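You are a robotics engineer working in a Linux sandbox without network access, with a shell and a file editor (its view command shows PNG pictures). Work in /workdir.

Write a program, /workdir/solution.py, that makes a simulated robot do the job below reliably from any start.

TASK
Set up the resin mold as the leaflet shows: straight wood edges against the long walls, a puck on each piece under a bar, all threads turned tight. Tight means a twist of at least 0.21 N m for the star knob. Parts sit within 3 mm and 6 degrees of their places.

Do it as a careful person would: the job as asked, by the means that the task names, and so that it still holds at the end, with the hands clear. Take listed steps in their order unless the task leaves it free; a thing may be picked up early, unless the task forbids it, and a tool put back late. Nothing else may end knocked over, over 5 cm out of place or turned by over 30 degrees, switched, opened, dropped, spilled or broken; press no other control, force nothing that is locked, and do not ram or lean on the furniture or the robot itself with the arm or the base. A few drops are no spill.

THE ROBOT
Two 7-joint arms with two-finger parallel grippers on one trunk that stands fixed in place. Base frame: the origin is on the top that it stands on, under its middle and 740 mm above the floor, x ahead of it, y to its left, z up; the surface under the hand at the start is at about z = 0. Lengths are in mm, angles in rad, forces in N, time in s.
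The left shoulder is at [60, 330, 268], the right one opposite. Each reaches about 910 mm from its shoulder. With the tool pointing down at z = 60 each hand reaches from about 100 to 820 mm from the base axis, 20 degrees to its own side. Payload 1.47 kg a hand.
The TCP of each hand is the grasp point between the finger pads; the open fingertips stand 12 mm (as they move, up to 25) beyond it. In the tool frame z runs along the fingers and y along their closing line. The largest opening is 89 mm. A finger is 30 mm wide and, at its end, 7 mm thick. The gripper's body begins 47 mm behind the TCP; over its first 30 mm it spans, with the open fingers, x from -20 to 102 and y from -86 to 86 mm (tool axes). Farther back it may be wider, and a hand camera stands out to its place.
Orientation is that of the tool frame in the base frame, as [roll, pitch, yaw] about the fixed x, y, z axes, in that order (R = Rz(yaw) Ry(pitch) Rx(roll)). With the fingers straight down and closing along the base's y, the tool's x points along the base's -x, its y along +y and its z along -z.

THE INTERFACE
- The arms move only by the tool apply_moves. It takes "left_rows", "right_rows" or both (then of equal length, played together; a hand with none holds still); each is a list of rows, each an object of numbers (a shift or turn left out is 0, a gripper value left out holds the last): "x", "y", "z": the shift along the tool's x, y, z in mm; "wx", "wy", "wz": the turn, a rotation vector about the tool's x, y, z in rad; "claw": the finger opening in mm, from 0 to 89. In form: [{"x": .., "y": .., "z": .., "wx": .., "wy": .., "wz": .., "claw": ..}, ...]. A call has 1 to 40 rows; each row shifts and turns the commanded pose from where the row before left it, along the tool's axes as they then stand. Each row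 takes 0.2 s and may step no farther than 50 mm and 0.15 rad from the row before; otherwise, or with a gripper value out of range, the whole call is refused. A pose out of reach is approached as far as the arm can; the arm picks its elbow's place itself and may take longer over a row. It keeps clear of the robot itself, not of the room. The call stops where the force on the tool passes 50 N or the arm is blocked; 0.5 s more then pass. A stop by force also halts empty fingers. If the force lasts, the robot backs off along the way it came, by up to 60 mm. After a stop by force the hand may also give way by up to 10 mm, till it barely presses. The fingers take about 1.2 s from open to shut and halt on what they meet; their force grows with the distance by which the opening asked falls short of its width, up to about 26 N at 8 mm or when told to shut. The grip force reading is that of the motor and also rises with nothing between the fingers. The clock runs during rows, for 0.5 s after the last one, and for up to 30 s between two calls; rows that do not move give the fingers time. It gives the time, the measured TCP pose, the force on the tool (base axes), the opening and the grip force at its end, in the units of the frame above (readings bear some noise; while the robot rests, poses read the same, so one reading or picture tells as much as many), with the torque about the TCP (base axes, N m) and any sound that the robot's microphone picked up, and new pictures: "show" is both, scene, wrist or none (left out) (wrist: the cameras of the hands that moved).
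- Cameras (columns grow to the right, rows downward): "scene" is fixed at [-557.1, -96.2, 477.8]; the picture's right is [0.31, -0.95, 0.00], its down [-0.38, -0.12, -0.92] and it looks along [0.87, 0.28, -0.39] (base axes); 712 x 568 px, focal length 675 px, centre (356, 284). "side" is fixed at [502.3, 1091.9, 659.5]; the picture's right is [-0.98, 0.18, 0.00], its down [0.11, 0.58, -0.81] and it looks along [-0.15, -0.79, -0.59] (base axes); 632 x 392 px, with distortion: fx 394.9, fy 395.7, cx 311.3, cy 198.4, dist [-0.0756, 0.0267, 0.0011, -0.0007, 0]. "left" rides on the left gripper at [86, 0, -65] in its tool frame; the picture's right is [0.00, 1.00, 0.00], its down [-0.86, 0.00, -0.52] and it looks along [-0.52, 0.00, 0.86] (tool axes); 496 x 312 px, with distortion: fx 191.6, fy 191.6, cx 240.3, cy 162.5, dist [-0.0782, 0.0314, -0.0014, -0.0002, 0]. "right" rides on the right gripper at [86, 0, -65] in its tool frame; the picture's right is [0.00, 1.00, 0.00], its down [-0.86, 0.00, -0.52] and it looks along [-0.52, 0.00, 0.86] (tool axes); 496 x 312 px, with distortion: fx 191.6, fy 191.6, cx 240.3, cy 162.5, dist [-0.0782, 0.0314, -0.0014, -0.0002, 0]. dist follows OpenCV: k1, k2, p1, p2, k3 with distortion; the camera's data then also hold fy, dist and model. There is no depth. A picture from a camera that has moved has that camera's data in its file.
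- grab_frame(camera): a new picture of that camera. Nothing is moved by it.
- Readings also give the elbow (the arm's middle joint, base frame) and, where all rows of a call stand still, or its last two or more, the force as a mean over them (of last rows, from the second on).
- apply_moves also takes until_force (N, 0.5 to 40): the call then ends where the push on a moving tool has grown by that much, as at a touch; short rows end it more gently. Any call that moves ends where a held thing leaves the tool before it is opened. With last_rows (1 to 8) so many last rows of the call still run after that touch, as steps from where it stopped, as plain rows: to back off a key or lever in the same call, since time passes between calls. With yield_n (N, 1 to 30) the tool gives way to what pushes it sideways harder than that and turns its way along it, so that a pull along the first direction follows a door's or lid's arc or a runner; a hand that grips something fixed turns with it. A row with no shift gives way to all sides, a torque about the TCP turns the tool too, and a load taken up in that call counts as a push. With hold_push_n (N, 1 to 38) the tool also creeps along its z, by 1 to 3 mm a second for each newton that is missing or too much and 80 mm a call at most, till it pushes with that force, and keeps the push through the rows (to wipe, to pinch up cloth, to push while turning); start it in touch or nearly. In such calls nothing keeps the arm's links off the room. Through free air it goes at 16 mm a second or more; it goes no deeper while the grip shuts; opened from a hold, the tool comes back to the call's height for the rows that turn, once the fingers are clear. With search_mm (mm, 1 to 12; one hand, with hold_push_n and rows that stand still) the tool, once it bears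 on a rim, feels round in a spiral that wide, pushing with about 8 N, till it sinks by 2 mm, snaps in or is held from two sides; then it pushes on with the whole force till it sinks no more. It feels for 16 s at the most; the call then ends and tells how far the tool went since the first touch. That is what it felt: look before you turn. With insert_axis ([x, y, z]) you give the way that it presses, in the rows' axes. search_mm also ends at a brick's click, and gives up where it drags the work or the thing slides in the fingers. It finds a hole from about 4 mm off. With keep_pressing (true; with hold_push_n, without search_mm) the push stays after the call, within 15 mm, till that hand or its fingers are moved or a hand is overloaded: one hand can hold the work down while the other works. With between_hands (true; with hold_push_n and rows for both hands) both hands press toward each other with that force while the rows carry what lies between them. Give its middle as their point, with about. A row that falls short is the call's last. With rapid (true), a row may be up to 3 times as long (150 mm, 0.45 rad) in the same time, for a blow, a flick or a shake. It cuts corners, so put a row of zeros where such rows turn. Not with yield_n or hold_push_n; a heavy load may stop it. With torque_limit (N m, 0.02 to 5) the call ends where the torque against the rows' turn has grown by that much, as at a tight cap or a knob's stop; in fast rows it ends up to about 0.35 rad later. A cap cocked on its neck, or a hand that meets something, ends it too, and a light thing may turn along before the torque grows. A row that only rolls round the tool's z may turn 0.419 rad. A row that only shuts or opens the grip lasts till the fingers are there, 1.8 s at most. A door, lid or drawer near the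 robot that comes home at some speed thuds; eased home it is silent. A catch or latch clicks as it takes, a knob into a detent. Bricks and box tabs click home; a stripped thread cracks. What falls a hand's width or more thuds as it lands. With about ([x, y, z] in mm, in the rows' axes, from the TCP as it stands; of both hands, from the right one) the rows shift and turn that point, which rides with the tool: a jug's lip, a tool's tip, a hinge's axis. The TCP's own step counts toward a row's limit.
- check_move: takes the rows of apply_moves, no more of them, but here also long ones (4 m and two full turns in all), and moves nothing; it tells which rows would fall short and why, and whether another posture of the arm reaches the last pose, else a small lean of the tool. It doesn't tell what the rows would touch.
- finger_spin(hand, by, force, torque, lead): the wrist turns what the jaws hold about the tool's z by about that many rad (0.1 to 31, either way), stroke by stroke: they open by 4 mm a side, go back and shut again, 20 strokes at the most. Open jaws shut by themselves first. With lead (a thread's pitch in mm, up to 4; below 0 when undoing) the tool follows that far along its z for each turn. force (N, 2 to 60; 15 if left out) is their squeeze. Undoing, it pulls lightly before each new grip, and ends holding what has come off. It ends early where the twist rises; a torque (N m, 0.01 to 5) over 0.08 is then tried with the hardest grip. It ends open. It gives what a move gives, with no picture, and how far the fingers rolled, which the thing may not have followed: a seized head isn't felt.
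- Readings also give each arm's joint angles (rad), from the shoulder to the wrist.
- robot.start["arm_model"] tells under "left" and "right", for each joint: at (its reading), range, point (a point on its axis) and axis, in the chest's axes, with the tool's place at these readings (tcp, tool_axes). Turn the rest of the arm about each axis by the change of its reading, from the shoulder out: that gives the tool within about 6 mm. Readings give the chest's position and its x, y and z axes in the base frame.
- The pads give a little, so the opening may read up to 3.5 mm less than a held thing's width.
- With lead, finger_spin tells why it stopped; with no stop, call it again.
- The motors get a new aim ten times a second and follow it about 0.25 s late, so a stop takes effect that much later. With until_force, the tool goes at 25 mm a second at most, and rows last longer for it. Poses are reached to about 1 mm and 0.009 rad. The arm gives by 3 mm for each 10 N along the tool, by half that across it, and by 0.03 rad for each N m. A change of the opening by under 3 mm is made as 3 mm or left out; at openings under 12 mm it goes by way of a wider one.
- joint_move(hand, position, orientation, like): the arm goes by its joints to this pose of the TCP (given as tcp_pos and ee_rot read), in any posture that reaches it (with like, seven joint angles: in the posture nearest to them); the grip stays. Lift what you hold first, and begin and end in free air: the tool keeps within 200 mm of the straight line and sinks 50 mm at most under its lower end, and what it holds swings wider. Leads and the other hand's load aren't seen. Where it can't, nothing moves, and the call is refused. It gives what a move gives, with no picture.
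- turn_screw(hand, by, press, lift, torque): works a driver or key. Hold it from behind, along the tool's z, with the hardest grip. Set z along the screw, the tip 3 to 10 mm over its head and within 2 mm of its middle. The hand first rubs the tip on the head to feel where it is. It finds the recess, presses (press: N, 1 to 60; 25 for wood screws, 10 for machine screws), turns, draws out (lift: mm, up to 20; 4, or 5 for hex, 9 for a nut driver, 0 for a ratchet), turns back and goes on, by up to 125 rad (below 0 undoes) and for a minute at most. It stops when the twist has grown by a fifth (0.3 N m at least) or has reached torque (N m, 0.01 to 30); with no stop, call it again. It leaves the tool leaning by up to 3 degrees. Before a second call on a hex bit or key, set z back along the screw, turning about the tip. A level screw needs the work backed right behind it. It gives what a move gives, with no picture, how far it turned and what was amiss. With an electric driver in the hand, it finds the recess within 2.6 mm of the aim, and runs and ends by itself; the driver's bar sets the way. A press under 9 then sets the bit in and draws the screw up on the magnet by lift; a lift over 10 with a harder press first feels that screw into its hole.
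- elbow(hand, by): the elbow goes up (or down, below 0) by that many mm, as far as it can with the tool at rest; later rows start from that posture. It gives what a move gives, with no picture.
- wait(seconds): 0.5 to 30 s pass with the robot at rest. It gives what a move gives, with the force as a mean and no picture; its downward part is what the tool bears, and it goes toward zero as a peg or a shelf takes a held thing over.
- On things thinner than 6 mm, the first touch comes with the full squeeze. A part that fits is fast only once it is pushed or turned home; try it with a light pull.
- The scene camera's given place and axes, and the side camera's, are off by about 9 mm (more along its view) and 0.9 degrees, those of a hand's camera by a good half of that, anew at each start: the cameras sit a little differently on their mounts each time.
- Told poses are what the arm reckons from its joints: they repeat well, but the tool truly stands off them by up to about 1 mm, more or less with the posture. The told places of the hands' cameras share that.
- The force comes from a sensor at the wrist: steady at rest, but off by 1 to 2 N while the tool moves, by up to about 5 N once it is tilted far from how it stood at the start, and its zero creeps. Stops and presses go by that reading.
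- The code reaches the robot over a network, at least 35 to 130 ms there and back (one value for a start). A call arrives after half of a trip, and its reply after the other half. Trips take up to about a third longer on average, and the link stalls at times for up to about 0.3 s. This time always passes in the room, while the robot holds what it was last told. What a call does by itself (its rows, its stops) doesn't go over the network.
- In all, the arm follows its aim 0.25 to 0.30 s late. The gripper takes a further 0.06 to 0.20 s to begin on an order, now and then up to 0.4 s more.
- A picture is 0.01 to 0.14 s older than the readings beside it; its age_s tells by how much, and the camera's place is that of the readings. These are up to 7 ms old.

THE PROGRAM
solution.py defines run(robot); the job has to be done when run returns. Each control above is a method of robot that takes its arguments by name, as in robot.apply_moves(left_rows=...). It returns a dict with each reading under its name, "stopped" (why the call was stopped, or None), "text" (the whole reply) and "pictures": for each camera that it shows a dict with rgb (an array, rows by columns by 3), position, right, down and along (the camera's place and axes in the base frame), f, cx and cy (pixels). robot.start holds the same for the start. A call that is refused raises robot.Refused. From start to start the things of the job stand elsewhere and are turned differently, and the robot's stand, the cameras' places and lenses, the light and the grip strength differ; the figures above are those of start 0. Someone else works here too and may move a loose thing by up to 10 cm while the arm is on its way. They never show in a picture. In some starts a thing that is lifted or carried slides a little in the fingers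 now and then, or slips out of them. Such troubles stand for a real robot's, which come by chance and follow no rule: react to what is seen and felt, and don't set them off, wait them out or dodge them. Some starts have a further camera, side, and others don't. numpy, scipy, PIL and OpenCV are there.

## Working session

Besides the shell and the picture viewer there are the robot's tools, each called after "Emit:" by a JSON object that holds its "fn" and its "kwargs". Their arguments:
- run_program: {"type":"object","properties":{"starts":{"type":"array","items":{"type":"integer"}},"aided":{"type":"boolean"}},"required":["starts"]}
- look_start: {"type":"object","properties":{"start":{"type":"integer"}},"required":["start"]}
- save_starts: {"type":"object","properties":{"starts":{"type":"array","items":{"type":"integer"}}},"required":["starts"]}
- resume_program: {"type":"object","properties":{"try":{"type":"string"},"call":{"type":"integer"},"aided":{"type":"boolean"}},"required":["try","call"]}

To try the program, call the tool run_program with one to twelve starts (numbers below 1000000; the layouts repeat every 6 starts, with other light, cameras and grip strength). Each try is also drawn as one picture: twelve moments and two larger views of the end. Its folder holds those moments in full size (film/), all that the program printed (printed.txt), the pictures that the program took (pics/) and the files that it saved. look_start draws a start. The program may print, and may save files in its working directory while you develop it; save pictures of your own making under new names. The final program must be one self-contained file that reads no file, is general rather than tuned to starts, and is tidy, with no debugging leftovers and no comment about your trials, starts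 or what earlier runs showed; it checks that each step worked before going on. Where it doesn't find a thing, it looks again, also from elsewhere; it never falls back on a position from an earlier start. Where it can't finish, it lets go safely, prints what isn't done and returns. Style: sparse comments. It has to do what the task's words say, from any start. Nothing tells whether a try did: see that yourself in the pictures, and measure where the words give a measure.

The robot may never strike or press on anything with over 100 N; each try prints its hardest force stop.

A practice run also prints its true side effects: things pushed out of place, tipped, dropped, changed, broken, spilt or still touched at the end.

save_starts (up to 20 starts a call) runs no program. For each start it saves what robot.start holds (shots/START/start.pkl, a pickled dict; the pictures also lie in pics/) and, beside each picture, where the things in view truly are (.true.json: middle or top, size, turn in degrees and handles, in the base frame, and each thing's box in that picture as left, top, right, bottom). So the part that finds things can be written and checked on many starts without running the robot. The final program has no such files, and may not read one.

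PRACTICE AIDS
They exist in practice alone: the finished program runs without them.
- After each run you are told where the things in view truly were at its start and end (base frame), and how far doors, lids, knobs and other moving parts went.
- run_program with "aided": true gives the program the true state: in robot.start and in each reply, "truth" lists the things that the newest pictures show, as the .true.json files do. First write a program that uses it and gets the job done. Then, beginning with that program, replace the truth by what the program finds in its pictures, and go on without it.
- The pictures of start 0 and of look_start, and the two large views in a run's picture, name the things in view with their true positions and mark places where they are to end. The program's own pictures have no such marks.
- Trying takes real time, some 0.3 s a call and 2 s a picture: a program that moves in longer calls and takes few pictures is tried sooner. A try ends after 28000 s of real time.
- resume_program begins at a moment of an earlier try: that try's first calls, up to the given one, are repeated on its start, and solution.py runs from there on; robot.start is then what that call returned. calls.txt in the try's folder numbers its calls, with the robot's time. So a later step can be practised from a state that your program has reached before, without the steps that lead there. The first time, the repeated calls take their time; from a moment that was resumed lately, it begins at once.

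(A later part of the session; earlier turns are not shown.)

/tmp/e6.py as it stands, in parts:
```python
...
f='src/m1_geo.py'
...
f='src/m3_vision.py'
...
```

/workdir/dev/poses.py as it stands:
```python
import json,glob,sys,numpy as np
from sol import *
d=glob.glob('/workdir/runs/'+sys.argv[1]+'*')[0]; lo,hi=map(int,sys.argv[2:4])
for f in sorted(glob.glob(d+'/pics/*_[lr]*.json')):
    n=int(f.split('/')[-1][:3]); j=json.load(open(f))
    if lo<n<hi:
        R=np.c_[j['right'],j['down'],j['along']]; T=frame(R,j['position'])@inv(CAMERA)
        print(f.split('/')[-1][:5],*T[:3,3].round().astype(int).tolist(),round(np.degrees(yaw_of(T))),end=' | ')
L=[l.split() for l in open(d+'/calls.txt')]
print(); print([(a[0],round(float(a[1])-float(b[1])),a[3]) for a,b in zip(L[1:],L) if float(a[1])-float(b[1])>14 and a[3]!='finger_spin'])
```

Emit:
{"fn": "run_program", "kwargs": {"starts": [125,126,127,128,129,130]}}

```text
start 125: the program ran to its end; ended at 1363 s after 625 calls; force stops 0; side effects: none; picture: runs/050_start125/film.png
truly, at the start (base frame, mm): mold base middle [380.0, 162.0, 40.0], turned -133.0 degrees; long wall middle [518.0, 485.0, 20.0], turned -118.0 degrees; long wall middle [581.0, 412.0, 20.0], turned -137.0 degrees; cross wall middle [567.0, 301.0, 20.0], turned -37.0 degrees; cross wall middle [579.0, 166.0, 20.0], turned -57.0 degrees; cross wall middle [694.0, 309.0, 20.0], turned -62.0 degrees; walnut piece middle [81.0, 147.0, 12.0], turned -117.0 degrees; red puck middle [161.0, -155.0, 8.0], turned -140.0 degrees; walnut piece middle [146.0, 39.0, 12.0], turned -147.0 degrees; red puck middle [96.0, -212.0, 8.0], turned -113.0 degrees; maple piece middle [224.0, 13.0, 12.0], turned -142.0 degrees; red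 puck middle [263.0, -261.0, 8.0], turned -102.0 degrees; maple piece middle [77.0, -117.0, 12.0], turned -120.0 degrees; red puck middle [206.0, -283.0, 8.0], turned -113.0 degrees; clamp bar middle [242.0, -68.0, 5.0], turned -37.0 degrees; clamp bar middle [346.0, -83.0, 5.0], turned -50.0 degrees
truly, at the end (base frame, mm): mold base middle [380.0, 162.0, 40.0], turned -133.0 degrees; long wall middle [430.0, 115.0, 35.0], turned 47.0 degrees; long wall middle [331.0, 208.0, 35.0], turned -133.0 degrees; cross wall middle [381.0, 161.0, 35.0], turned -133.0 degrees; cross wall middle [457.0, 244.0, 35.0], turned -133.0 degrees; cross wall middle [304.0, 80.0, 35.0], turned -133.0 degrees; walnut piece middle [314.0, 146.0, 27.0], turned -133.0 degrees; red puck middle [372.0, 92.0, 47.0], turned 27.0 degrees; walnut piece middle [391.0, 228.0, 27.0], turned -133.0 degrees; red puck middle [313.0, 149.0, 47.0], turned 84.0 degrees; maple piece middle [369.0, 95.0, 27.0], turned 47.0 degrees; red puck middle [449.0, 175.0, 47.0], turned -107.0 degrees; maple piece middle [445.0, 176.0, 27.0], turned 47.0 degrees; red puck middle [390.0, 230.0, 47.0], turned -126.0 degrees; clamp bar middle [419.0, 203.0, 60.0], turned 47.0 degrees; clamp bar middle [343.0, 121.0, 60.0], turned 47.0 degrees
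Trying again: the clamp bar is not where it was
Trying again: the clamp bar slipped out
The mold is set up.

start 126: the program ran to its end; ended at 1569 s after 680 calls; force stops 0; side effects: none; picture: runs/050_start126/film.png
truly, at the start (base frame, mm): mold base middle [388.0, 201.0, 40.0], turned -129.0 degrees; long wall middle [524.0, 534.0, 20.0], turned -112.0 degrees; long wall middle [573.0, 452.0, 20.0], turned -135.0 degrees; cross wall middle [576.0, 360.0, 20.0], turned -60.0 degrees; cross wall middle [615.0, 318.0, 20.0], turned -57.0 degrees; cross wall middle [772.0, 396.0, 20.0], turned -14.0 degrees; walnut piece middle [139.0, 281.0, 12.0], turned -133.0 degrees; red puck middle [289.0, -127.0, 8.0], turned -123.0 degrees; walnut piece middle [80.0, 147.0, 12.0], turned -121.0 degrees; red puck middle [46.0, -141.0, 8.0], turned -111.0 degrees; maple piece middle [186.0, 60.0, 12.0], turned -142.0 degrees; red puck middle [228.0, -180.0, 8.0], turned -121.0 degrees; maple piece middle [89.0, -43.0, 12.0], turned -138.0 degrees; red puck middle [306.0, -202.0, 8.0], turned -142.0 degrees; clamp bar middle [237.0, -8.0, 5.0], turned -51.0 degrees; clamp bar middle [273.0, -42.0, 5.0], turned -45.0 degrees
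truly, at the end (base frame, mm): mold base middle [388.0, 200.0, 40.0], turned -129.0 degrees; long wall middle [440.0, 157.0, 35.0], turned 51.0 degrees; long wall middle [335.0, 242.0, 35.0], turned -129.0 degrees; cross wall middle [458.0, 287.0, 35.0], turned -129.0 degrees; cross wall middle [388.0, 200.0, 35.0], turned -129.0 degrees; cross wall middle [317.0, 113.0, 35.0], turned -129.0 degrees; walnut piece middle [394.0, 266.0, 27.0], turned -129.0 degrees; red puck middle [392.0, 269.0, 47.0], turned 78.0 degrees; walnut piece middle [323.0, 179.0, 27.0], turned -129.0 degrees; red puck middle [454.0, 218.0, 47.0], turned 31.0 degrees; maple piece middle [381.0, 132.0, 27.0], turned 51.0 degrees; red puck middle [384.0, 131.0, 47.0], turned -100.0 degrees; maple piece middle [451.0, 220.0, 27.0], turned 51.0 degrees; red puck middle [322.0, 181.0, 47.0], turned -62.0 degrees; clamp bar middle [352.0, 157.0, 60.0], turned 51.0 degrees; clamp bar middle [423.0, 244.0, 60.0], turned 51.0 degrees
Trying again: the cross wall slipped out
The mold is set up.

start 127: the program ran to its end; ended at 1390 s after 628 calls; force stops 0; side effects: none; picture: runs/050_start127/film.png
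truly, at the start (base frame, mm): mold base middle [384.0, 144.0, 40.0], turned -139.0 degrees; long wall middle [470.0, 461.0, 20.0], turned -103.0 degrees; long wall middle [576.0, 396.0, 20.0], turned -131.0 degrees; cross wall middle [567.0, 288.0, 20.0], turned -31.0 degrees; cross wall middle [611.0, 233.0, 20.0], turned -38.0 degrees; cross wall middle [765.0, 348.0, 20.0], turned -21.0 degrees; walnut piece middle [92.0, 153.0, 12.0], turned -150.0 degrees; red puck middle [253.0, -223.0, 8.0], turned -141.0 degrees; walnut piece middle [143.0, 53.0, 12.0], turned -167.0 degrees; red puck middle [114.0, -189.0, 8.0], turned -150.0 degrees; maple piece middle [200.0, -10.0, 12.0], turned -134.0 degrees; red puck middle [328.0, -230.0, 8.0], turned -121.0 degrees; maple piece middle [69.0, -112.0, 12.0], turned -131.0 degrees; red puck middle [136.0, -280.0, 8.0], turned -151.0 degrees; clamp bar middle [227.0, -69.0, 5.0], turned -45.0 degrees; clamp bar middle [262.0, -118.0, 5.0], turned -47.0 degrees
truly, at the end (base frame, mm): mold base middle [384.0, 145.0, 40.0], turned -139.0 degrees; long wall middle [340.0, 196.0, 35.0], turned -139.0 degrees; long wall middle [429.0, 94.0, 35.0], turned 41.0 degrees; cross wall middle [385.0, 145.0, 35.0], turned -139.0 degrees; cross wall middle [300.0, 71.0, 35.0], turned -139.0 degrees; cross wall middle [469.0, 219.0, 35.0], turned -139.0 degrees; walnut piece middle [317.0, 136.0, 27.0], turned -139.0 degrees; red puck middle [316.0, 139.0, 47.0], turned 109.0 degrees; walnut piece middle [402.0, 209.0, 27.0], turned -139.0 degrees; red puck middle [452.0, 152.0, 47.0], turned -139.0 degrees; maple piece middle [366.0, 80.0, 27.0], turned 41.0 degrees; red puck middle [369.0, 80.0, 47.0], turned -50.0 degrees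; maple piece middle [451.0, 154.0, 27.0], turned 41.0 degrees; red puck middle [401.0, 211.0, 47.0], turned 99.0 degrees; clamp bar middle [427.0, 182.0, 60.0], turned 41.0 degrees; clamp bar middle [342.0, 108.0, 60.0], turned 41.0 degrees
The mold is set up.

start 128: the program ran to its end; ended at 1495 s after 645 calls; force stops 0; side effects: none; picture: runs/050_start128/film.png
truly, at the start (base frame, mm): mold base middle [371.0, 217.0, 40.0], turned -137.0 degrees; long wall middle [525.0, 508.0, 20.0], turned -149.0 degrees; long wall middle [598.0, 485.0, 20.0], turned -134.0 degrees; cross wall middle [554.0, 381.0, 20.0], turned -46.0 degrees; cross wall middle [629.0, 331.0, 20.0], turned -54.0 degrees; cross wall middle [706.0, 505.0, 20.0], turned -49.0 degrees; walnut piece middle [137.0, 189.0, 12.0], turned -133.0 degrees; red puck middle [297.0, -109.0, 8.0], turned -169.0 degrees; walnut piece middle [33.0, 186.0, 12.0], turned -120.0 degrees; red puck middle [106.0, -127.0, 8.0], turned -166.0 degrees; maple piece middle [187.0, 61.0, 12.0], turned -134.0 degrees; red puck middle [272.0, -153.0, 8.0], turned -133.0 degrees; maple piece middle [83.0, -69.0, 12.0], turned -132.0 degrees; red puck middle [189.0, -144.0, 8.0], turned -160.0 degrees; clamp bar middle [247.0, -7.0, 5.0], turned -47.0 degrees; clamp bar middle [273.0, -42.0, 5.0], turned -45.0 degrees
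truly, at the end (base frame, mm): mold base middle [370.0, 217.0, 40.0], turned -138.0 degrees; long wall middle [325.0, 267.0, 35.0], turned -138.0 degrees; long wall middle [416.0, 167.0, 35.0], turned 43.0 degrees; cross wall middle [454.0, 293.0, 35.0], turned 42.0 degrees; cross wall middle [371.0, 217.0, 35.0], turned 42.0 degrees; cross wall middle [288.0, 141.0, 35.0], turned -137.0 degrees; walnut piece middle [303.0, 206.0, 27.0], turned -138.0 degrees; red puck middle [302.0, 208.0, 47.0], turned 82.0 degrees; walnut piece middle [387.0, 282.0, 27.0], turned -138.0 degrees; red puck middle [439.0, 225.0, 47.0], turned -3.0 degrees; maple piece middle [354.0, 151.0, 27.0], turned 43.0 degrees; red puck middle [356.0, 149.0, 47.0], turned -91.0 degrees; maple piece middle [437.0, 227.0, 27.0], turned 43.0 degrees; red puck middle [386.0, 284.0, 47.0], turned 33.0 degrees; clamp bar middle [329.0, 179.0, 60.0], turned 42.0 degrees; clamp bar middle [412.0, 254.0, 60.0], turned 42.0 degrees
Trying again: the puck is not where it was
The mold is set up.

start 129: the program ran to its end; ended at 1394 s after 620 calls; force stops 0; side effects: none; picture: runs/050_start129/film.png
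truly, at the start (base frame, mm): mold base middle [440.0, -156.0, 40.0], turned -40.0 degrees; long wall middle [119.0, -5.0, 20.0], turned -50.0 degrees; long wall middle [159.0, 48.0, 20.0], turned -49.0 degrees; cross wall middle [271.0, 5.0, 20.0], turned 45.0 degrees; cross wall middle [267.0, 59.0, 20.0], turned 42.0 degrees; cross wall middle [159.0, 116.0, 20.0], turned 50.0 degrees; walnut piece middle [432.0, -466.0, 12.0], turned -46.0 degrees; red puck middle [804.0, -346.0, 8.0], turned -61.0 degrees; walnut piece middle [616.0, -542.0, 12.0], turned -7.0 degrees; red puck middle [785.0, -500.0, 8.0], turned -17.0 degrees; maple piece middle [563.0, -375.0, 12.0], turned -45.0 degrees; red puck middle [730.0, -431.0, 8.0], turned -10.0 degrees; maple piece middle [664.0, -462.0, 12.0], turned -49.0 degrees; red puck middle [868.0, -420.0, 8.0], turned -33.0 degrees; clamp bar middle [647.0, -344.0, 5.0], turned 35.0 degrees; clamp bar middle [691.0, -285.0, 5.0], turned 48.0 degrees
truly, at the end (base frame, mm): mold base middle [440.0, -155.0, 40.0], turned -41.0 degrees; long wall middle [396.0, -207.0, 35.0], turned -41.0 degrees; long wall middle [485.0, -104.0, 35.0], turned 140.0 degrees; cross wall middle [526.0, -229.0, 35.0], turned -41.0 degrees; cross wall middle [441.0, -155.0, 35.0], turned -41.0 degrees; cross wall middle [355.0, -82.0, 35.0], turned 139.0 degrees; walnut piece middle [374.0, -147.0, 27.0], turned -41.0 degrees; red puck middle [510.0, -161.0, 47.0], turned -12.0 degrees; walnut piece middle [459.0, -221.0, 27.0], turned -41.0 degrees; red puck middle [457.0, -223.0, 47.0], turned -148.0 degrees; maple piece middle [422.0, -91.0, 27.0], turned 140.0 degrees; red puck middle [424.0, -88.0, 47.0], turned 69.0 degrees;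 maple piece middle [508.0, -164.0, 27.0], turned 140.0 degrees; red puck middle [371.0, -150.0, 47.0], turned -164.0 degrees; clamp bar middle [398.0, -119.0, 60.0], turned 139.0 degrees; clamp bar middle [483.0, -192.0, 60.0], turned 139.0 degrees
Trying again: the maple piece is not where it was
The mold is set up.

start 130: the program ran to its end; ended at 1473 s after 640 calls; force stops 0; side effects: none; picture: runs/050_start130/film.png
truly, at the start (base frame, mm): mold base middle [374.0, 197.0, 40.0], turned -134.0 degrees; long wall middle [498.0, 518.0, 20.0], turned -154.0 degrees; long wall middle [590.0, 477.0, 20.0], turned -133.0 degrees; cross wall middle [556.0, 374.0, 20.0], turned -43.0 degrees; cross wall middle [655.0, 332.0, 20.0], turned -60.0 degrees; cross wall middle [744.0, 455.0, 20.0], turned -61.0 degrees; walnut piece middle [143.0, 178.0, 12.0], turned -155.0 degrees; red puck middle [203.0, -180.0, 8.0], turned -119.0 degrees; walnut piece middle [24.0, 116.0, 12.0], turned -137.0 degrees; red puck middle [26.0, -94.0, 8.0], turned -157.0 degrees; maple piece middle [213.0, 59.0, 12.0], turned -134.0 degrees; red puck middle [324.0, -125.0, 8.0], turned -111.0 degrees; maple piece middle [101.0, -29.0, 12.0], turned -133.0 degrees; red puck middle [77.0, -146.0, 8.0], turned -106.0 degrees; clamp bar middle [229.0, -12.0, 5.0], turned -36.0 degrees; clamp bar middle [280.0, -64.0, 5.0], turned -44.0 degrees
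truly, at the end (base frame, mm): mold base middle [373.0, 196.0, 40.0], turned -134.0 degrees; long wall middle [325.0, 244.0, 35.0], turned -134.0 degrees; long wall middle [422.0, 148.0, 35.0], turned 46.0 degrees; cross wall middle [453.0, 276.0, 35.0], turned -135.0 degrees; cross wall middle [374.0, 196.0, 35.0], turned -134.0 degrees; cross wall middle [295.0, 116.0, 35.0], turned -135.0 degrees; walnut piece middle [308.0, 182.0, 27.0], turned -134.0 degrees; red puck middle [441.0, 208.0, 47.0], turned -104.0 degrees; walnut piece middle [386.0, 262.0, 27.0], turned -135.0 degrees; red puck middle [306.0, 184.0, 47.0], turned -172.0 degrees; maple piece middle [361.0, 129.0, 27.0], turned 46.0 degrees; red puck middle [385.0, 264.0, 47.0], turned 55.0 degrees; maple piece middle [439.0, 209.0, 27.0], turned 46.0 degrees; red puck middle [364.0, 127.0, 47.0], turned 59.0 degrees; clamp bar middle [413.0, 236.0, 60.0], turned 46.0 degrees; clamp bar middle [335.0, 156.0, 60.0], turned -134.0 degrees
The mold is set up.
```

```bash
cd /workdir; cat > dev/ends50.txt <<'E'
125 380 162 -133 L 430 115 47 331 208 -133 C 381 161 -133 457 244 -133 304 80 -133 W 314 146 -133 391 228 -133 M 369 95 47 445 176 47 P 372 92 313 149 449 175 390 230 B 419 203 47 343 121 47
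126 388 200 -129 L 440 157 51 335 242 -129 C 458 287 -129 388 200 -129 317 113 -129 W 394 266 -129 323 179 -129 M 381 132 51 451 220 51 P 392 269 454 218 384 131 322 181 B 352 157 51 423 244 51
127 384 145 -139 L 340 196 -139 429 94 41 C 385 145 -139 300 71 -139 469 219 -139 W 317 136 -139 402 209 -139 M 366 80 41 451 154 41 P 316 139 452 152 369 80 401 211 B 427 182 41 342 108 41
128 370 217 -137.6 L 325 267 -138 416 167 43 C 454 293 42 371 217 42 288 141 -137 W 303 206 -138 387 282 -138 M 354 151 43 437 227 43 P 302 208 439 225 356 149 386 284 B 329 179 42 412 254 42
129 440 -155 -40.6 L 396 -207 -41 485 -104 140 C 526 -229 -41 441 -155 -41 355 -82 139 W 374 -147 -41 459 -221 -41 M 422 -91 140 508 -164 140 P 510 -161 457 -223 424 -88 371 -150 B 398 -119 139 483 -192 139
130 373 196 -134.3 L 325 244 -134 422 148 46 C 453 276 -135 374 196 -134 295 116 -135 W 308 182 -134 386 262 -135 M 361 129 46 439 209 46 P 441 208 306 184 385 264 364 127 B 413 236 46 335 156 -134
E
cat dev/ends50.txt >> dev/ends.txt; python tools/chk2.py < dev/ends50.txt | head -6; python tools/chk3.py < dev/ends50.txt | head -6; ls runs/050_start125/film | head -20; for d in runs/049_* runs/050_*; do echo $d $(grep -c finger_spin $d/calls.txt) $(tail -3 $d/calls.txt | tr '\n' ';'); done
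```

```text
125 15 L 0.4 C 1.0 W 0.9 M 1.6 P 1.7 B 0.8 | [1.6 0.1] [ 0.6 -0.3] [-0.4  0.5] [-0.4  1.2] [-0.7 -0.6] [0.8 1.5]
126 15 L 0.8 C 0.4 W 1.2 M 1.0 P 1.0 B 0.6 | [ 0.6 -0.8] [1.  0.2] [-0.4 -0. ] [0.2 0.3] [0. 1.] [-0.1  0.6]
127 15 L 0.4 C 0.6 W 1.1 M 1.0 P 2.0 B 0.5 | [-0.  -0.4] [ 0.7 -0.7] [0.  1.3] [ 0.5 -0.7] [-0.6 -0.5] [-1.6 -1.2]
128 15 L 0.5 C 1.1 W 1.1 M 0.5 P 1.2 B 0.6 | [-0.1 -0.1] [0.5 0. ] [-0.8  0.9] [-0.2  0.2] [0.4 0.4] [0.4 0.4]
129 15 L 0.3 C 0.9 W 0.9 M 0.9 P 1.2 B 0.2 | [ 0.1 -0.7] [0.9 0.1] [-0.1 -1.2] [-0.4  0.4] [ 0.7 -0.4] [0.4 1.1]
130 15 L 0.3 C 1.0 W 0.8 M 0.8 P 1.8 B 0.9 | [0.7 0.1] [0.4 0.7] [-0.6  0.5] [-0.  -0.3] [-0.1  0.4] [-0.3  1.8]
125 W -0.3 -0.6 M 0.1 0.5
126 W 0.2 -0.2 M 0.6 -0.4
127 W 0.6 -0.5 M 0.2 0.5
128 W 0.2 -0.3 M -0.4 -0.5
129 W 0.6 -0.0 M 0.7 -0.0
130 W 0.3 0.9 M 0.2 -0.4
00_0s.png
01_39s.png
02_91s.png
03_169s.png
04_239s.png
05_328s.png
06_451s.png
07_632s.png
08_820s.png
09_1012s.png
10_1188s.png
11_1363s.png
runs/049_start119 4 589 1296.7 s apply_moves;590 1297.5 s apply_moves;591 1298.8 s apply_moves;
runs/049_start120 4 647 1499.2 s apply_moves;648 1500.0 s apply_moves;649 1501.3 s apply_moves;
runs/049_start121 4 644 1416.7 s apply_moves;645 1417.6 s apply_moves;646 1418.9 s apply_moves;
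runs/049_start122 4 668 1467.1 s apply_moves;669 1467.9 s apply_moves;670 1469.2 s apply_moves;
runs/049_start123 4 575 1320.0 s apply_moves;576 1320.8 s apply_moves;577 1322.2 s apply_moves;
runs/049_start124 4 647 1458.5 s apply_moves;648 1459.4 s apply_moves;649 1460.7 s apply_moves;
runs/050_start125 4 623 1360.5 s apply_moves;624 1361.3 s apply_moves;625 1362.5 s apply_moves;
runs/050_start126 4 676 1566.3 s apply_moves;677 1567.1 s apply_moves;678 1568.7 s apply_moves;
runs/050_start127 4 626 1387.6 s apply_moves;627 1388.3 s apply_moves;628 1389.6 s apply_moves;
runs/050_start128 4 643 1492.7 s apply_moves;644 1493.5 s apply_moves;645 1494.8 s apply_moves;
runs/050_start129 4 618 1391.6 s apply_moves;619 1392.5 s apply_moves;620 1393.8 s apply_moves;
runs/050_start130 4 638 1470.7 s apply_moves;639 1471.6 s apply_moves;640 1472.9 s apply_moves;
```

```bash
cd /workdir; python - <<'E'
import glob,cv2,numpy as np
ims=[]
for d in sorted(glob.glob('runs/049_*')+glob.glob('runs/050_*')):
    F=sorted(glob.glob(d+'/pics/*_left.png')+glob.glob(d+'/pics/*_right.png'),key=lambda f:int(f.split('/')[-1].split('_')[0]))
    im=cv2.resize(cv2.imread(F[-1]),None,fx=1.1,fy=1.1,interpolation=cv2.INTER_CUBIC)
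    cv2.putText(im,d[-3:],(4,16),0,.6,(0,255,255),1); ims.append(im)
cv2.imwrite('view/ends_v7.png',np.vstack([np.hstack(ims[i:i+3]) for i in range(0,12,3)]))
E
```

```text
(no output)
```

View /workdir/view/ends_v7.png

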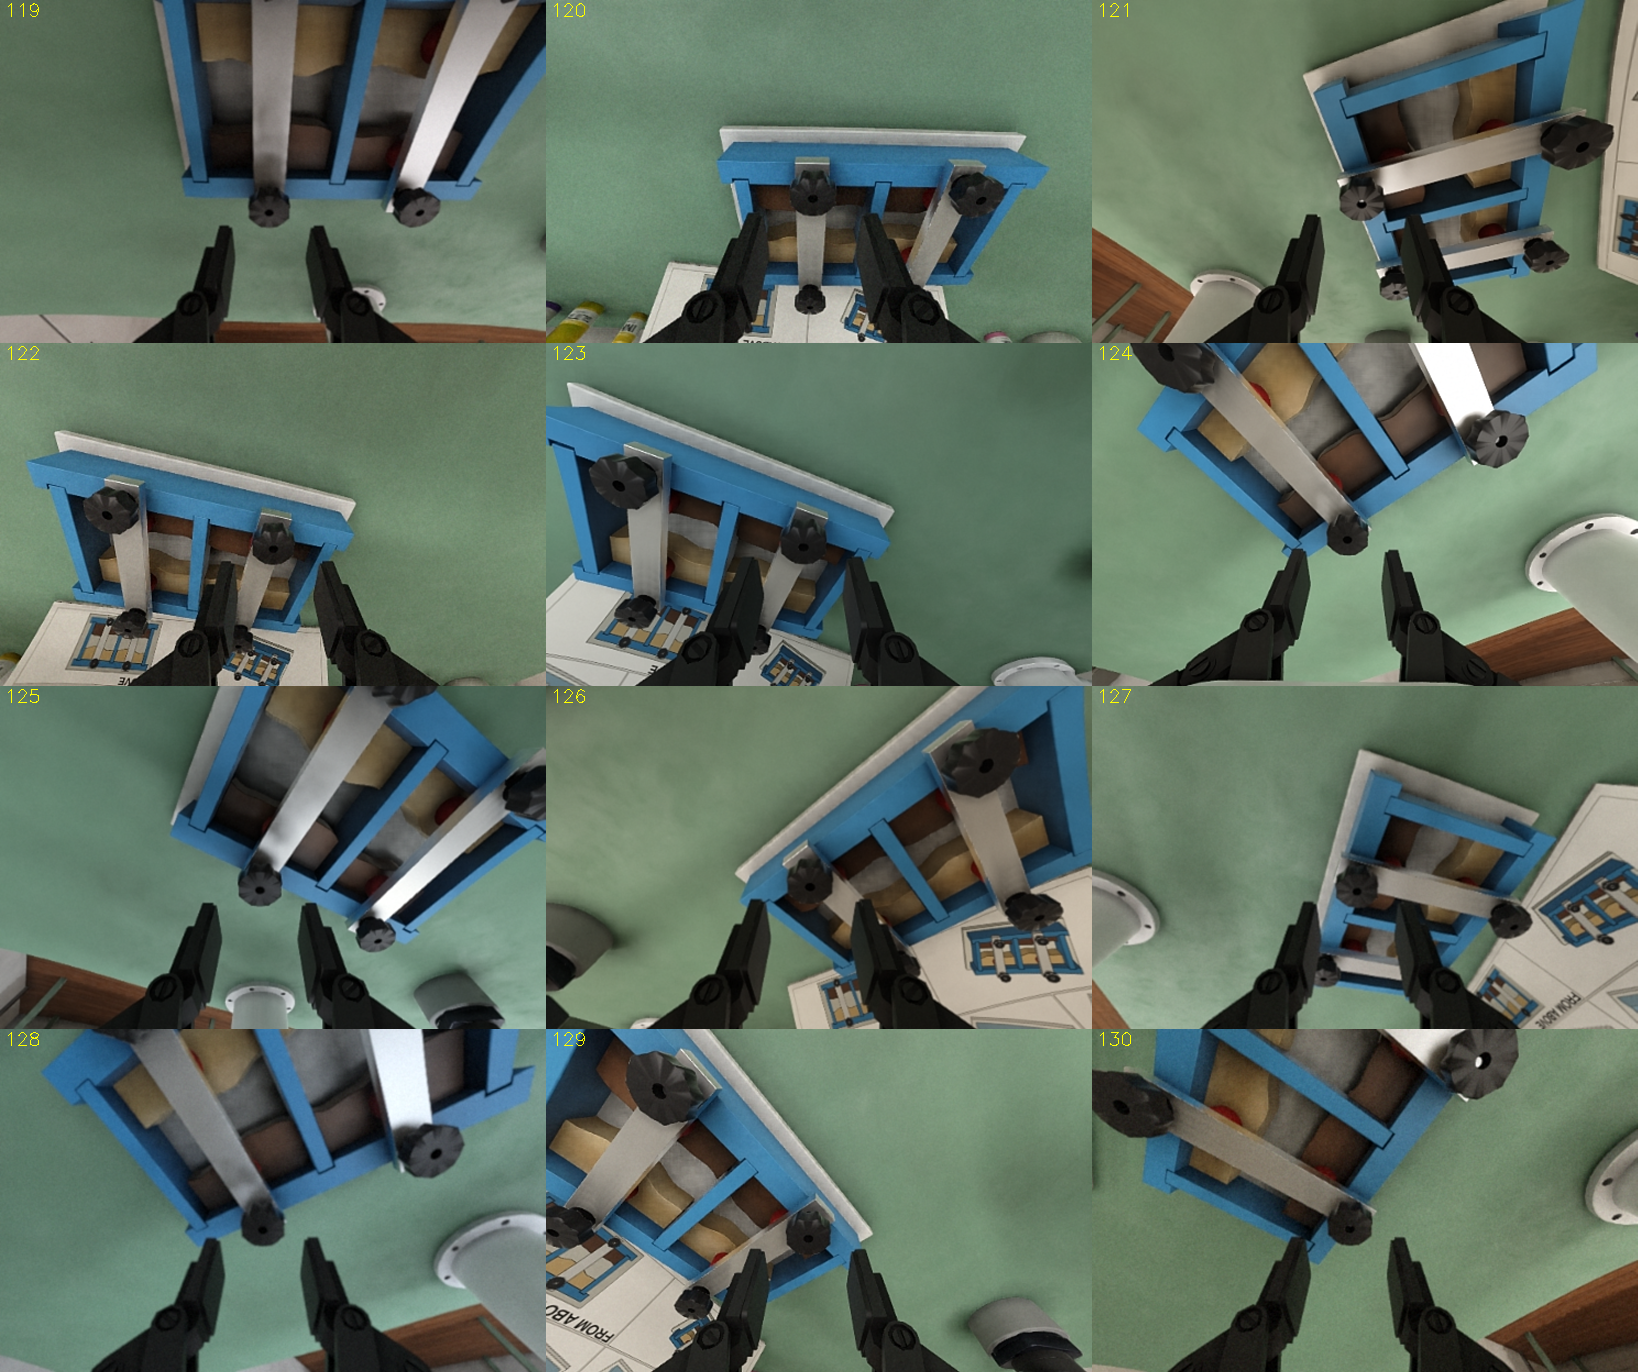

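```bash
cd /workdir; cmp solution.py final_v7.py && echo same; grep -nE "open\(|pickle|json|truth|imwrite|np\.save|np\.load|TODO|sleep|[^.]log\(" solution.py; echo "-- prints"; grep -n "print(" solution.py; echo "-- comments"; grep -nE "#" solution.py | grep -v -- "-----" | cut -c1-150; awk 'length>120' solution.py | wc -l; sed -n 1,22p solution.py; tail -62 solution.py
```

```text
same
-- prints
2141:                    print(f"Trying again: {trouble}")
2162:        print(f"Stopped: {trouble}")
2166:        print(f"The hand may not be clear: {trouble}")
2168:    print("Not done: " + ", ".join(missing) if missing else "The mold is set up.")
-- comments
18:FAULTS = (Trouble, ValueError, IndexError, cv2.error)  # the fits can fail on an odd picture
166:        self.ways = ways  # orientations that look alike; 0 for round parts
167:        self.foot = foot  # height at which the outline begins
182:        # The sides that can be up when it rests.
234:# The leaflet's steps: each kind and its places on the base, whose +y points to the leaflet.
256:# Capsules of the left arm: link, both ends, radius.
529:        # Blur moves all edges of an outline in or out alike; that is fitted too.
594:WORTH = np.array([1, -1, -0.2])  # of the three votes on a ballot
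792:        self.slot = None  # its place on the mold, once it was let go there
795:        self.pushed = []  # where it lay at each push, and which way that went
840:        # Nothing tall can stand where the shoulders swing.
931:        # No arm is to reach round the back of the mast.
947:SWEEP = np.array([1, 1, 0.7, 0.7, 0.5, 0.5, 0.2])  # how far each joint moves the arm
948:HOVER = 105.0  # height of a carried part's underside, and of empty fingertips
949:BARRED = 999.0  # cost of a posture that is not to be tried again
962:        self.bias = np.zeros(3)  # of the read position, against that told with pictures
965:        self.shunned = []  # postures that led to trouble
978:            # Now it may lie on any side.
983:    # Planning
1169:    # Moving
1291:THREAD = 6.5  # way of a knob from where its thread takes to its seat, in as many turns
1292:TORQUES = (0.5, 0.5, 0.45, 0.4, 0.35)  # N m at the wrist; less is asked of fingers that slip over the lobes
1293:WOOD_GAP = 19.5  # room for a finger between a wall and a piece of wood
1294:PUSH_GAP = 18.0  # from a part to the middle of the shut fingers, as they come down beside it
1297:# Per kind: offset of the best grip, heights of the fingertips above its underside, greatest tilt for fitting it.
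1298:# Maple is held where the walnut across from it is narrow, which leaves room for a finger between the two.
1330:            cost += 1.5 * (kind in WOOD and not flip)  # the camera sees the longer end from straighter above
1444:    # Getting about
1494:    # Looking
1633:    # Planning
1768:    # Handling
1974:        # Studs and grooves set the place of the rest, provided that they are down.
1976:        # Wood looks raised where a cross wall hides its end.
0
"""Sets up the resin mold: walls, wood, pucks, bars and star knobs. Lengths in mm."""
import itertools
from collections import Counter
from contextlib import contextmanager
from functools import reduce

import cv2
import numpy as np
from scipy import ndimage
from scipy.sparse.csgraph import dijkstra
from scipy.spatial.transform import Rotation as Rot


class Trouble(Exception):
    """A step did not work out and may be tried again."""


FAULTS = (Trouble, ValueError, IndexError, cv2.error)  # the fits can fail on an odd picture


# ---------------------------------------------------------------- geometry

        if arm.held:
            arm.rise()
            self.set_down(arm, *self.way_back)
        near = arm.pose[:2, 3]
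        arm.claw(min(OPEN, arm.opening + 5))
        arm.rise()
        arm.claw(OPEN)
        self.find_mold()
        view = self.look_at(near)
        neighbours = [p for p in self.world.parts if p.sure and p.slot is None and norm(p.pose[:2, 3] - near) < 220]
        for part in neighbours:
            seen, matching = shares(view, part.kind, part.pose)
            part.sure = seen < 0.5 or matching > 0.7
        for part in neighbours:
            if not part.sure and part.kind is not kind:
                self.seek(part, 1)

    def open_slots(self, slots):
        return [s for s in slots if not any(p.slot is s and p.done for p in self.world.parts)]

    def work(self):
        troubled = False
        for kind, slots in STEPS:
            for arm in self.arms:
                arm.shunned.clear()
            for _ in range(4 * len(slots) + 14):
                if not self.open_slots(slots):
                    break
                try:
                    if troubled:
                        self.recover(kind)
                    troubled = False
                    self.advance(kind, self.open_slots(slots))
                except FAULTS as trouble:
                    print(f"Trying again: {trouble}")
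                    troubled = True
            if self.open_slots(slots):
                raise Trouble(f"a {kind.name} could not be fitted")

    def let_go(self):
        """Sets down what is still held, right where it is, and takes the hand clear."""
        arm = self.active
        if arm.held:
            arm.move(raised(arm.aim, -arm.held.kind.span(arm.aim @ arm.in_hand)[0] - 5), size=4, until_force=5)
            arm.held = None
        arm.claw(min(OPEN, arm.opening + 5))
        arm.rise()


def run(robot):
    job = Job(robot)
    try:
        job.survey()
        job.work()
    except FAULTS as trouble:
        print(f"Stopped: {trouble}")
    try:
        job.let_go()
    except Trouble as trouble:
        print(f"The hand may not be clear: {trouble}")
    missing = [f"{len(job.open_slots(slots))} x {kind.name}" for kind, slots in STEPS if job.open_slots(slots)]
    print("Not done: " + ", ".join(missing) if missing else "The mold is set up.")
```

```bash
cd /workdir/dev; python - <<'E'
import subprocess
for run,lo,hi in (('049_start124',255,420),('050_start125',425,560),('050_start126',110,260),('050_start128',350,480),('050_start129',235,350)):
    print('==',run); print(subprocess.run(['python','poses.py',run,str(lo),str(hi)],capture_output=True,text=True).stdout.split('\n')[0])
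E
```

```text
== 049_start124
257_r 373 262 134 46 | 261_r 200 47 140 46 | 265_r 201 47 70 46 | 271_r 363 157 140 -135 | 274_r 364 157 91 -134 | 278_r 364 158 83 -135 | 282_r 364 158 140 -135 | 286_r 380 132 134 46 | 294_r 380 133 134 45 | 297_r 121 -9 143 46 | 301_r 121 -8 74 46 | 310_r 350 184 241 30 | 313_r 153 -7 191 -180 | 315_r 155 -7 160 -180 | 317_r 180 -26 143 0 | 319_r 104 54 143 90 | 323_r 122 -8 143 46 | 327_r 123 -6 74 46 | 333_r 174 65 143 60 | 339_r 174 64 142 60 | 344_l 150 27 143 60 | 348_l 149 25 74 60 | 354_l 441 238 143 -134 | 357_l 440 237 97 -135 | 361_l 439 236 87 -135 | 365_l 439 237 143 -135 | 368_l 456 212 134 -134 | 375_l 456 212 135 -134 | 380_l 76 -145 134 150 | 384_l 76 -147 65 150 | 390_l 442 208 134 -44 | 393_l 444 209 86 -44 | 398_l 443 208 133 -44 | 403_l 199 -174 136 -60 | 407_l 198 -174 67 -60 | 413_l 359 134 136 -44 | 416_l 360 133 90 -44 | 
== 050_start125
427_l 317 145 136 137 | 432_l 243 -67 132 53 | 436_l 242 -68 63 53 | 441_l 365 137 242 60 | 443_l 209 -67 192 0 | 445_l 209 -67 179 0 | 447_l 140 8 174 150 | 451_l 133 -82 156 -120 | 454_l 180 -12 132 -124 | 458_l 179 -12 63 -124 | 466_l 395 190 241 -120 | 468_l 207 4 191 -150 | 470_l 208 4 179 -150 | 473_l 255 -58 156 -30 | 475_l 132 -92 156 -120 | 477_l 177 -12 132 -121 | 481_l 178 -12 63 -121 | 487_l 419 204 131 -43 | 490_l 418 204 110 -43 | 495_l 418 205 132 -43 | 498_l 347 -83 132 -140 | 502_l 347 -83 63 -140 | 507_l 342 122 132 -43 | 510_l 343 122 110 -43 | 517_l 343 121 132 -42 | 520_l 344 344 135 0 | 524_l 345 344 66 0 | 529_l 468 157 135 -13 | 532_l 468 157 113 -13 | 558_l 469 158 134 -172 | 
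== 050_start126
112_l 335 243 126 51 | 118_l 335 243 148 51 | 121_l 577 360 148 30 | 126_l 576 360 78 30 | 131_l 458 289 148 -39 | 135_l 458 288 102 -39 | 140_l 458 288 148 -39 | 144_l 616 318 147 33 | 148_l 616 319 79 32 | 154_l 389 200 147 -39 | 157_l 388 200 102 -39 | 163_l 389 200 148 -39 | 166_l 775 405 150 75 | 170_l 773 402 82 75 | 178_l 389 170 241 90 | 181_l 747 390 192 30 | 183_l 746 390 167 30 | 185_l 702 452 148 150 | 187_l 730 335 148 -120 | 190_l 771 403 150 72 | 194_l 770 403 82 72 | 200_l 312 119 150 -39 | 204_l 313 117 105 -39 | 209_l 313 117 151 -39 | 215_r 70 132 139 59 | 219_r 72 132 70 59 | 227_r 328 155 139 51 | 231_r 328 154 94 51 | 234_r 329 155 84 51 | 238_r 329 154 140 51 | 242_r 308 176 133 51 | 250_r 309 177 134 51 | 256_r 111 218 136 -37 | 
== 050_start128
356_l 440 224 133 -48 | 359_l 440 225 87 -48 | 365_l 440 225 133 -48 | 369_l 187 -140 136 -60 | 373_l 186 -140 67 -60 | 379_l 390 279 136 133 | 382_l 391 279 90 133 | 388_l 390 279 136 132 | 393_l 292 -107 136 -30 | 397_l 292 -107 68 -30 | 403_l 372 185 241 90 | 406_l 292 -75 191 -90 | 411_l 264 -110 143 0 | 415_r 319 -183 130 -150 | 418_r 317 -52 179 120 | 422_r 272 -155 132 90 | 426_r 271 -152 65 90 | 432_r 356 150 133 132 | 435_r 355 149 87 132 | 440_r 355 150 133 132 | 446_r 366 -157 136 -149 | 450_r 366 -156 68 -150 | 458_r 329 -164 137 150 | 464_r 329 -164 137 150 | 469_r 339 -170 132 -180 | 473_r 339 -171 64 -180 | 479_r 301 209 132 132 | 
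== 050_start129
236_r 483 -218 84 139 | 241_r 483 -217 139 139 | 244_r 459 -236 134 139 | 252_r 461 -237 134 139 | 255_r 573 -387 139 135 | 259_r 575 -390 71 135 | 264_r 440 -186 241 90 | 266_r 547 -406 191 30 | 268_r 534 -393 161 30 | 271_r 562 -283 158 90 | 273_r 495 -361 143 -150 | 275_r 577 -336 143 134 | 279_r 577 -337 74 134 | 286_r 396 -93 142 -40 | 289_r 397 -94 97 -41 | 292_r 396 -93 87 -41 | 297_r 396 -92 143 -41 | 300_r 420 -75 134 -41 | 307_r 419 -75 134 -41 | 312_r 674 -476 139 131 | 316_r 675 -477 71 131 | 321_r 482 -168 140 -41 | 324_r 482 -166 94 -41 | 327_r 482 -166 85 -41 | 332_r 482 -166 140 -41 | 335_r 505 -148 133 -41 | 342_r 504 -148 134 -41 | 346_r 723 -429 136 -30 | 
```

```bash
cd /workdir; python - <<'E'
import glob,cv2,numpy as np
rows=[('049_start120',[226,235,255,261]),('049_start124',[301,313,315,327]),('050_start125',[432,436,458,468]),('050_start126',[166,170,183,190]),('050_start128',[393,397,406,411]),('050_start129',[255,259,268,275])]
out=[]
for run,N in rows:
    F={int(f.split('/')[-1].split('_')[0]):f for f in glob.glob(f'runs/{run}/pics/*_left.png')+glob.glob(f'runs/{run}/pics/*_right.png')}
    ims=[]
    for n in N:
        im=cv2.resize(cv2.imread(F[n]),None,fx=.85,fy=.85,interpolation=cv2.INTER_AREA); cv2.putText(im,f'{run[-3:]} #{n}',(4,14),0,.5,(0,255,255),1); ims.append(im)
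    out.append(np.hstack(ims))
cv2.imwrite('view/retries_v7.png',np.vstack(out))
E
```

```text
(no output)
```

View /workdir/view/retries_v7.png

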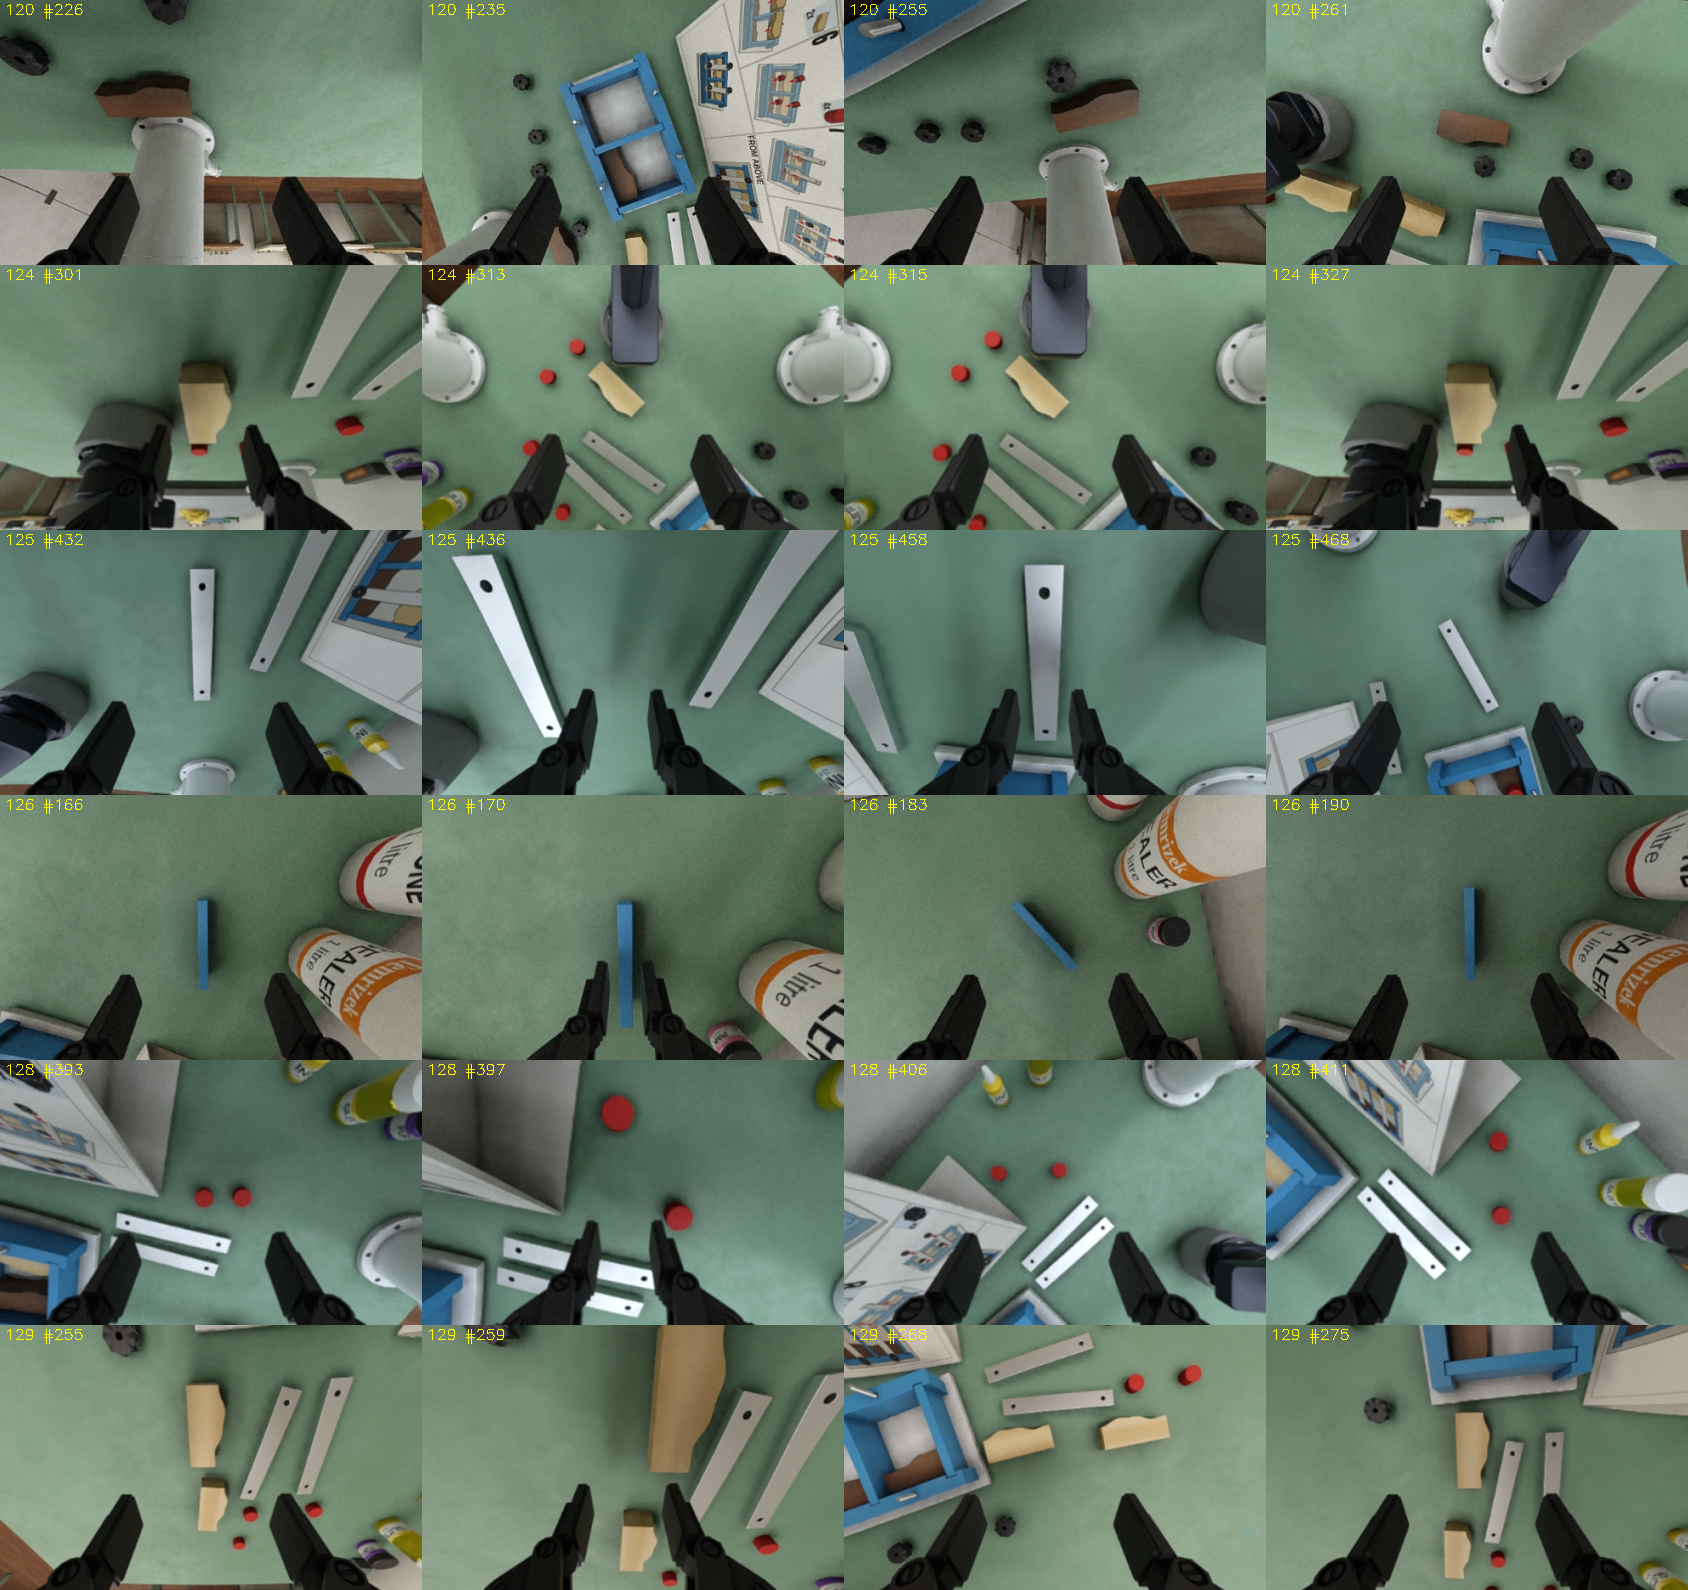

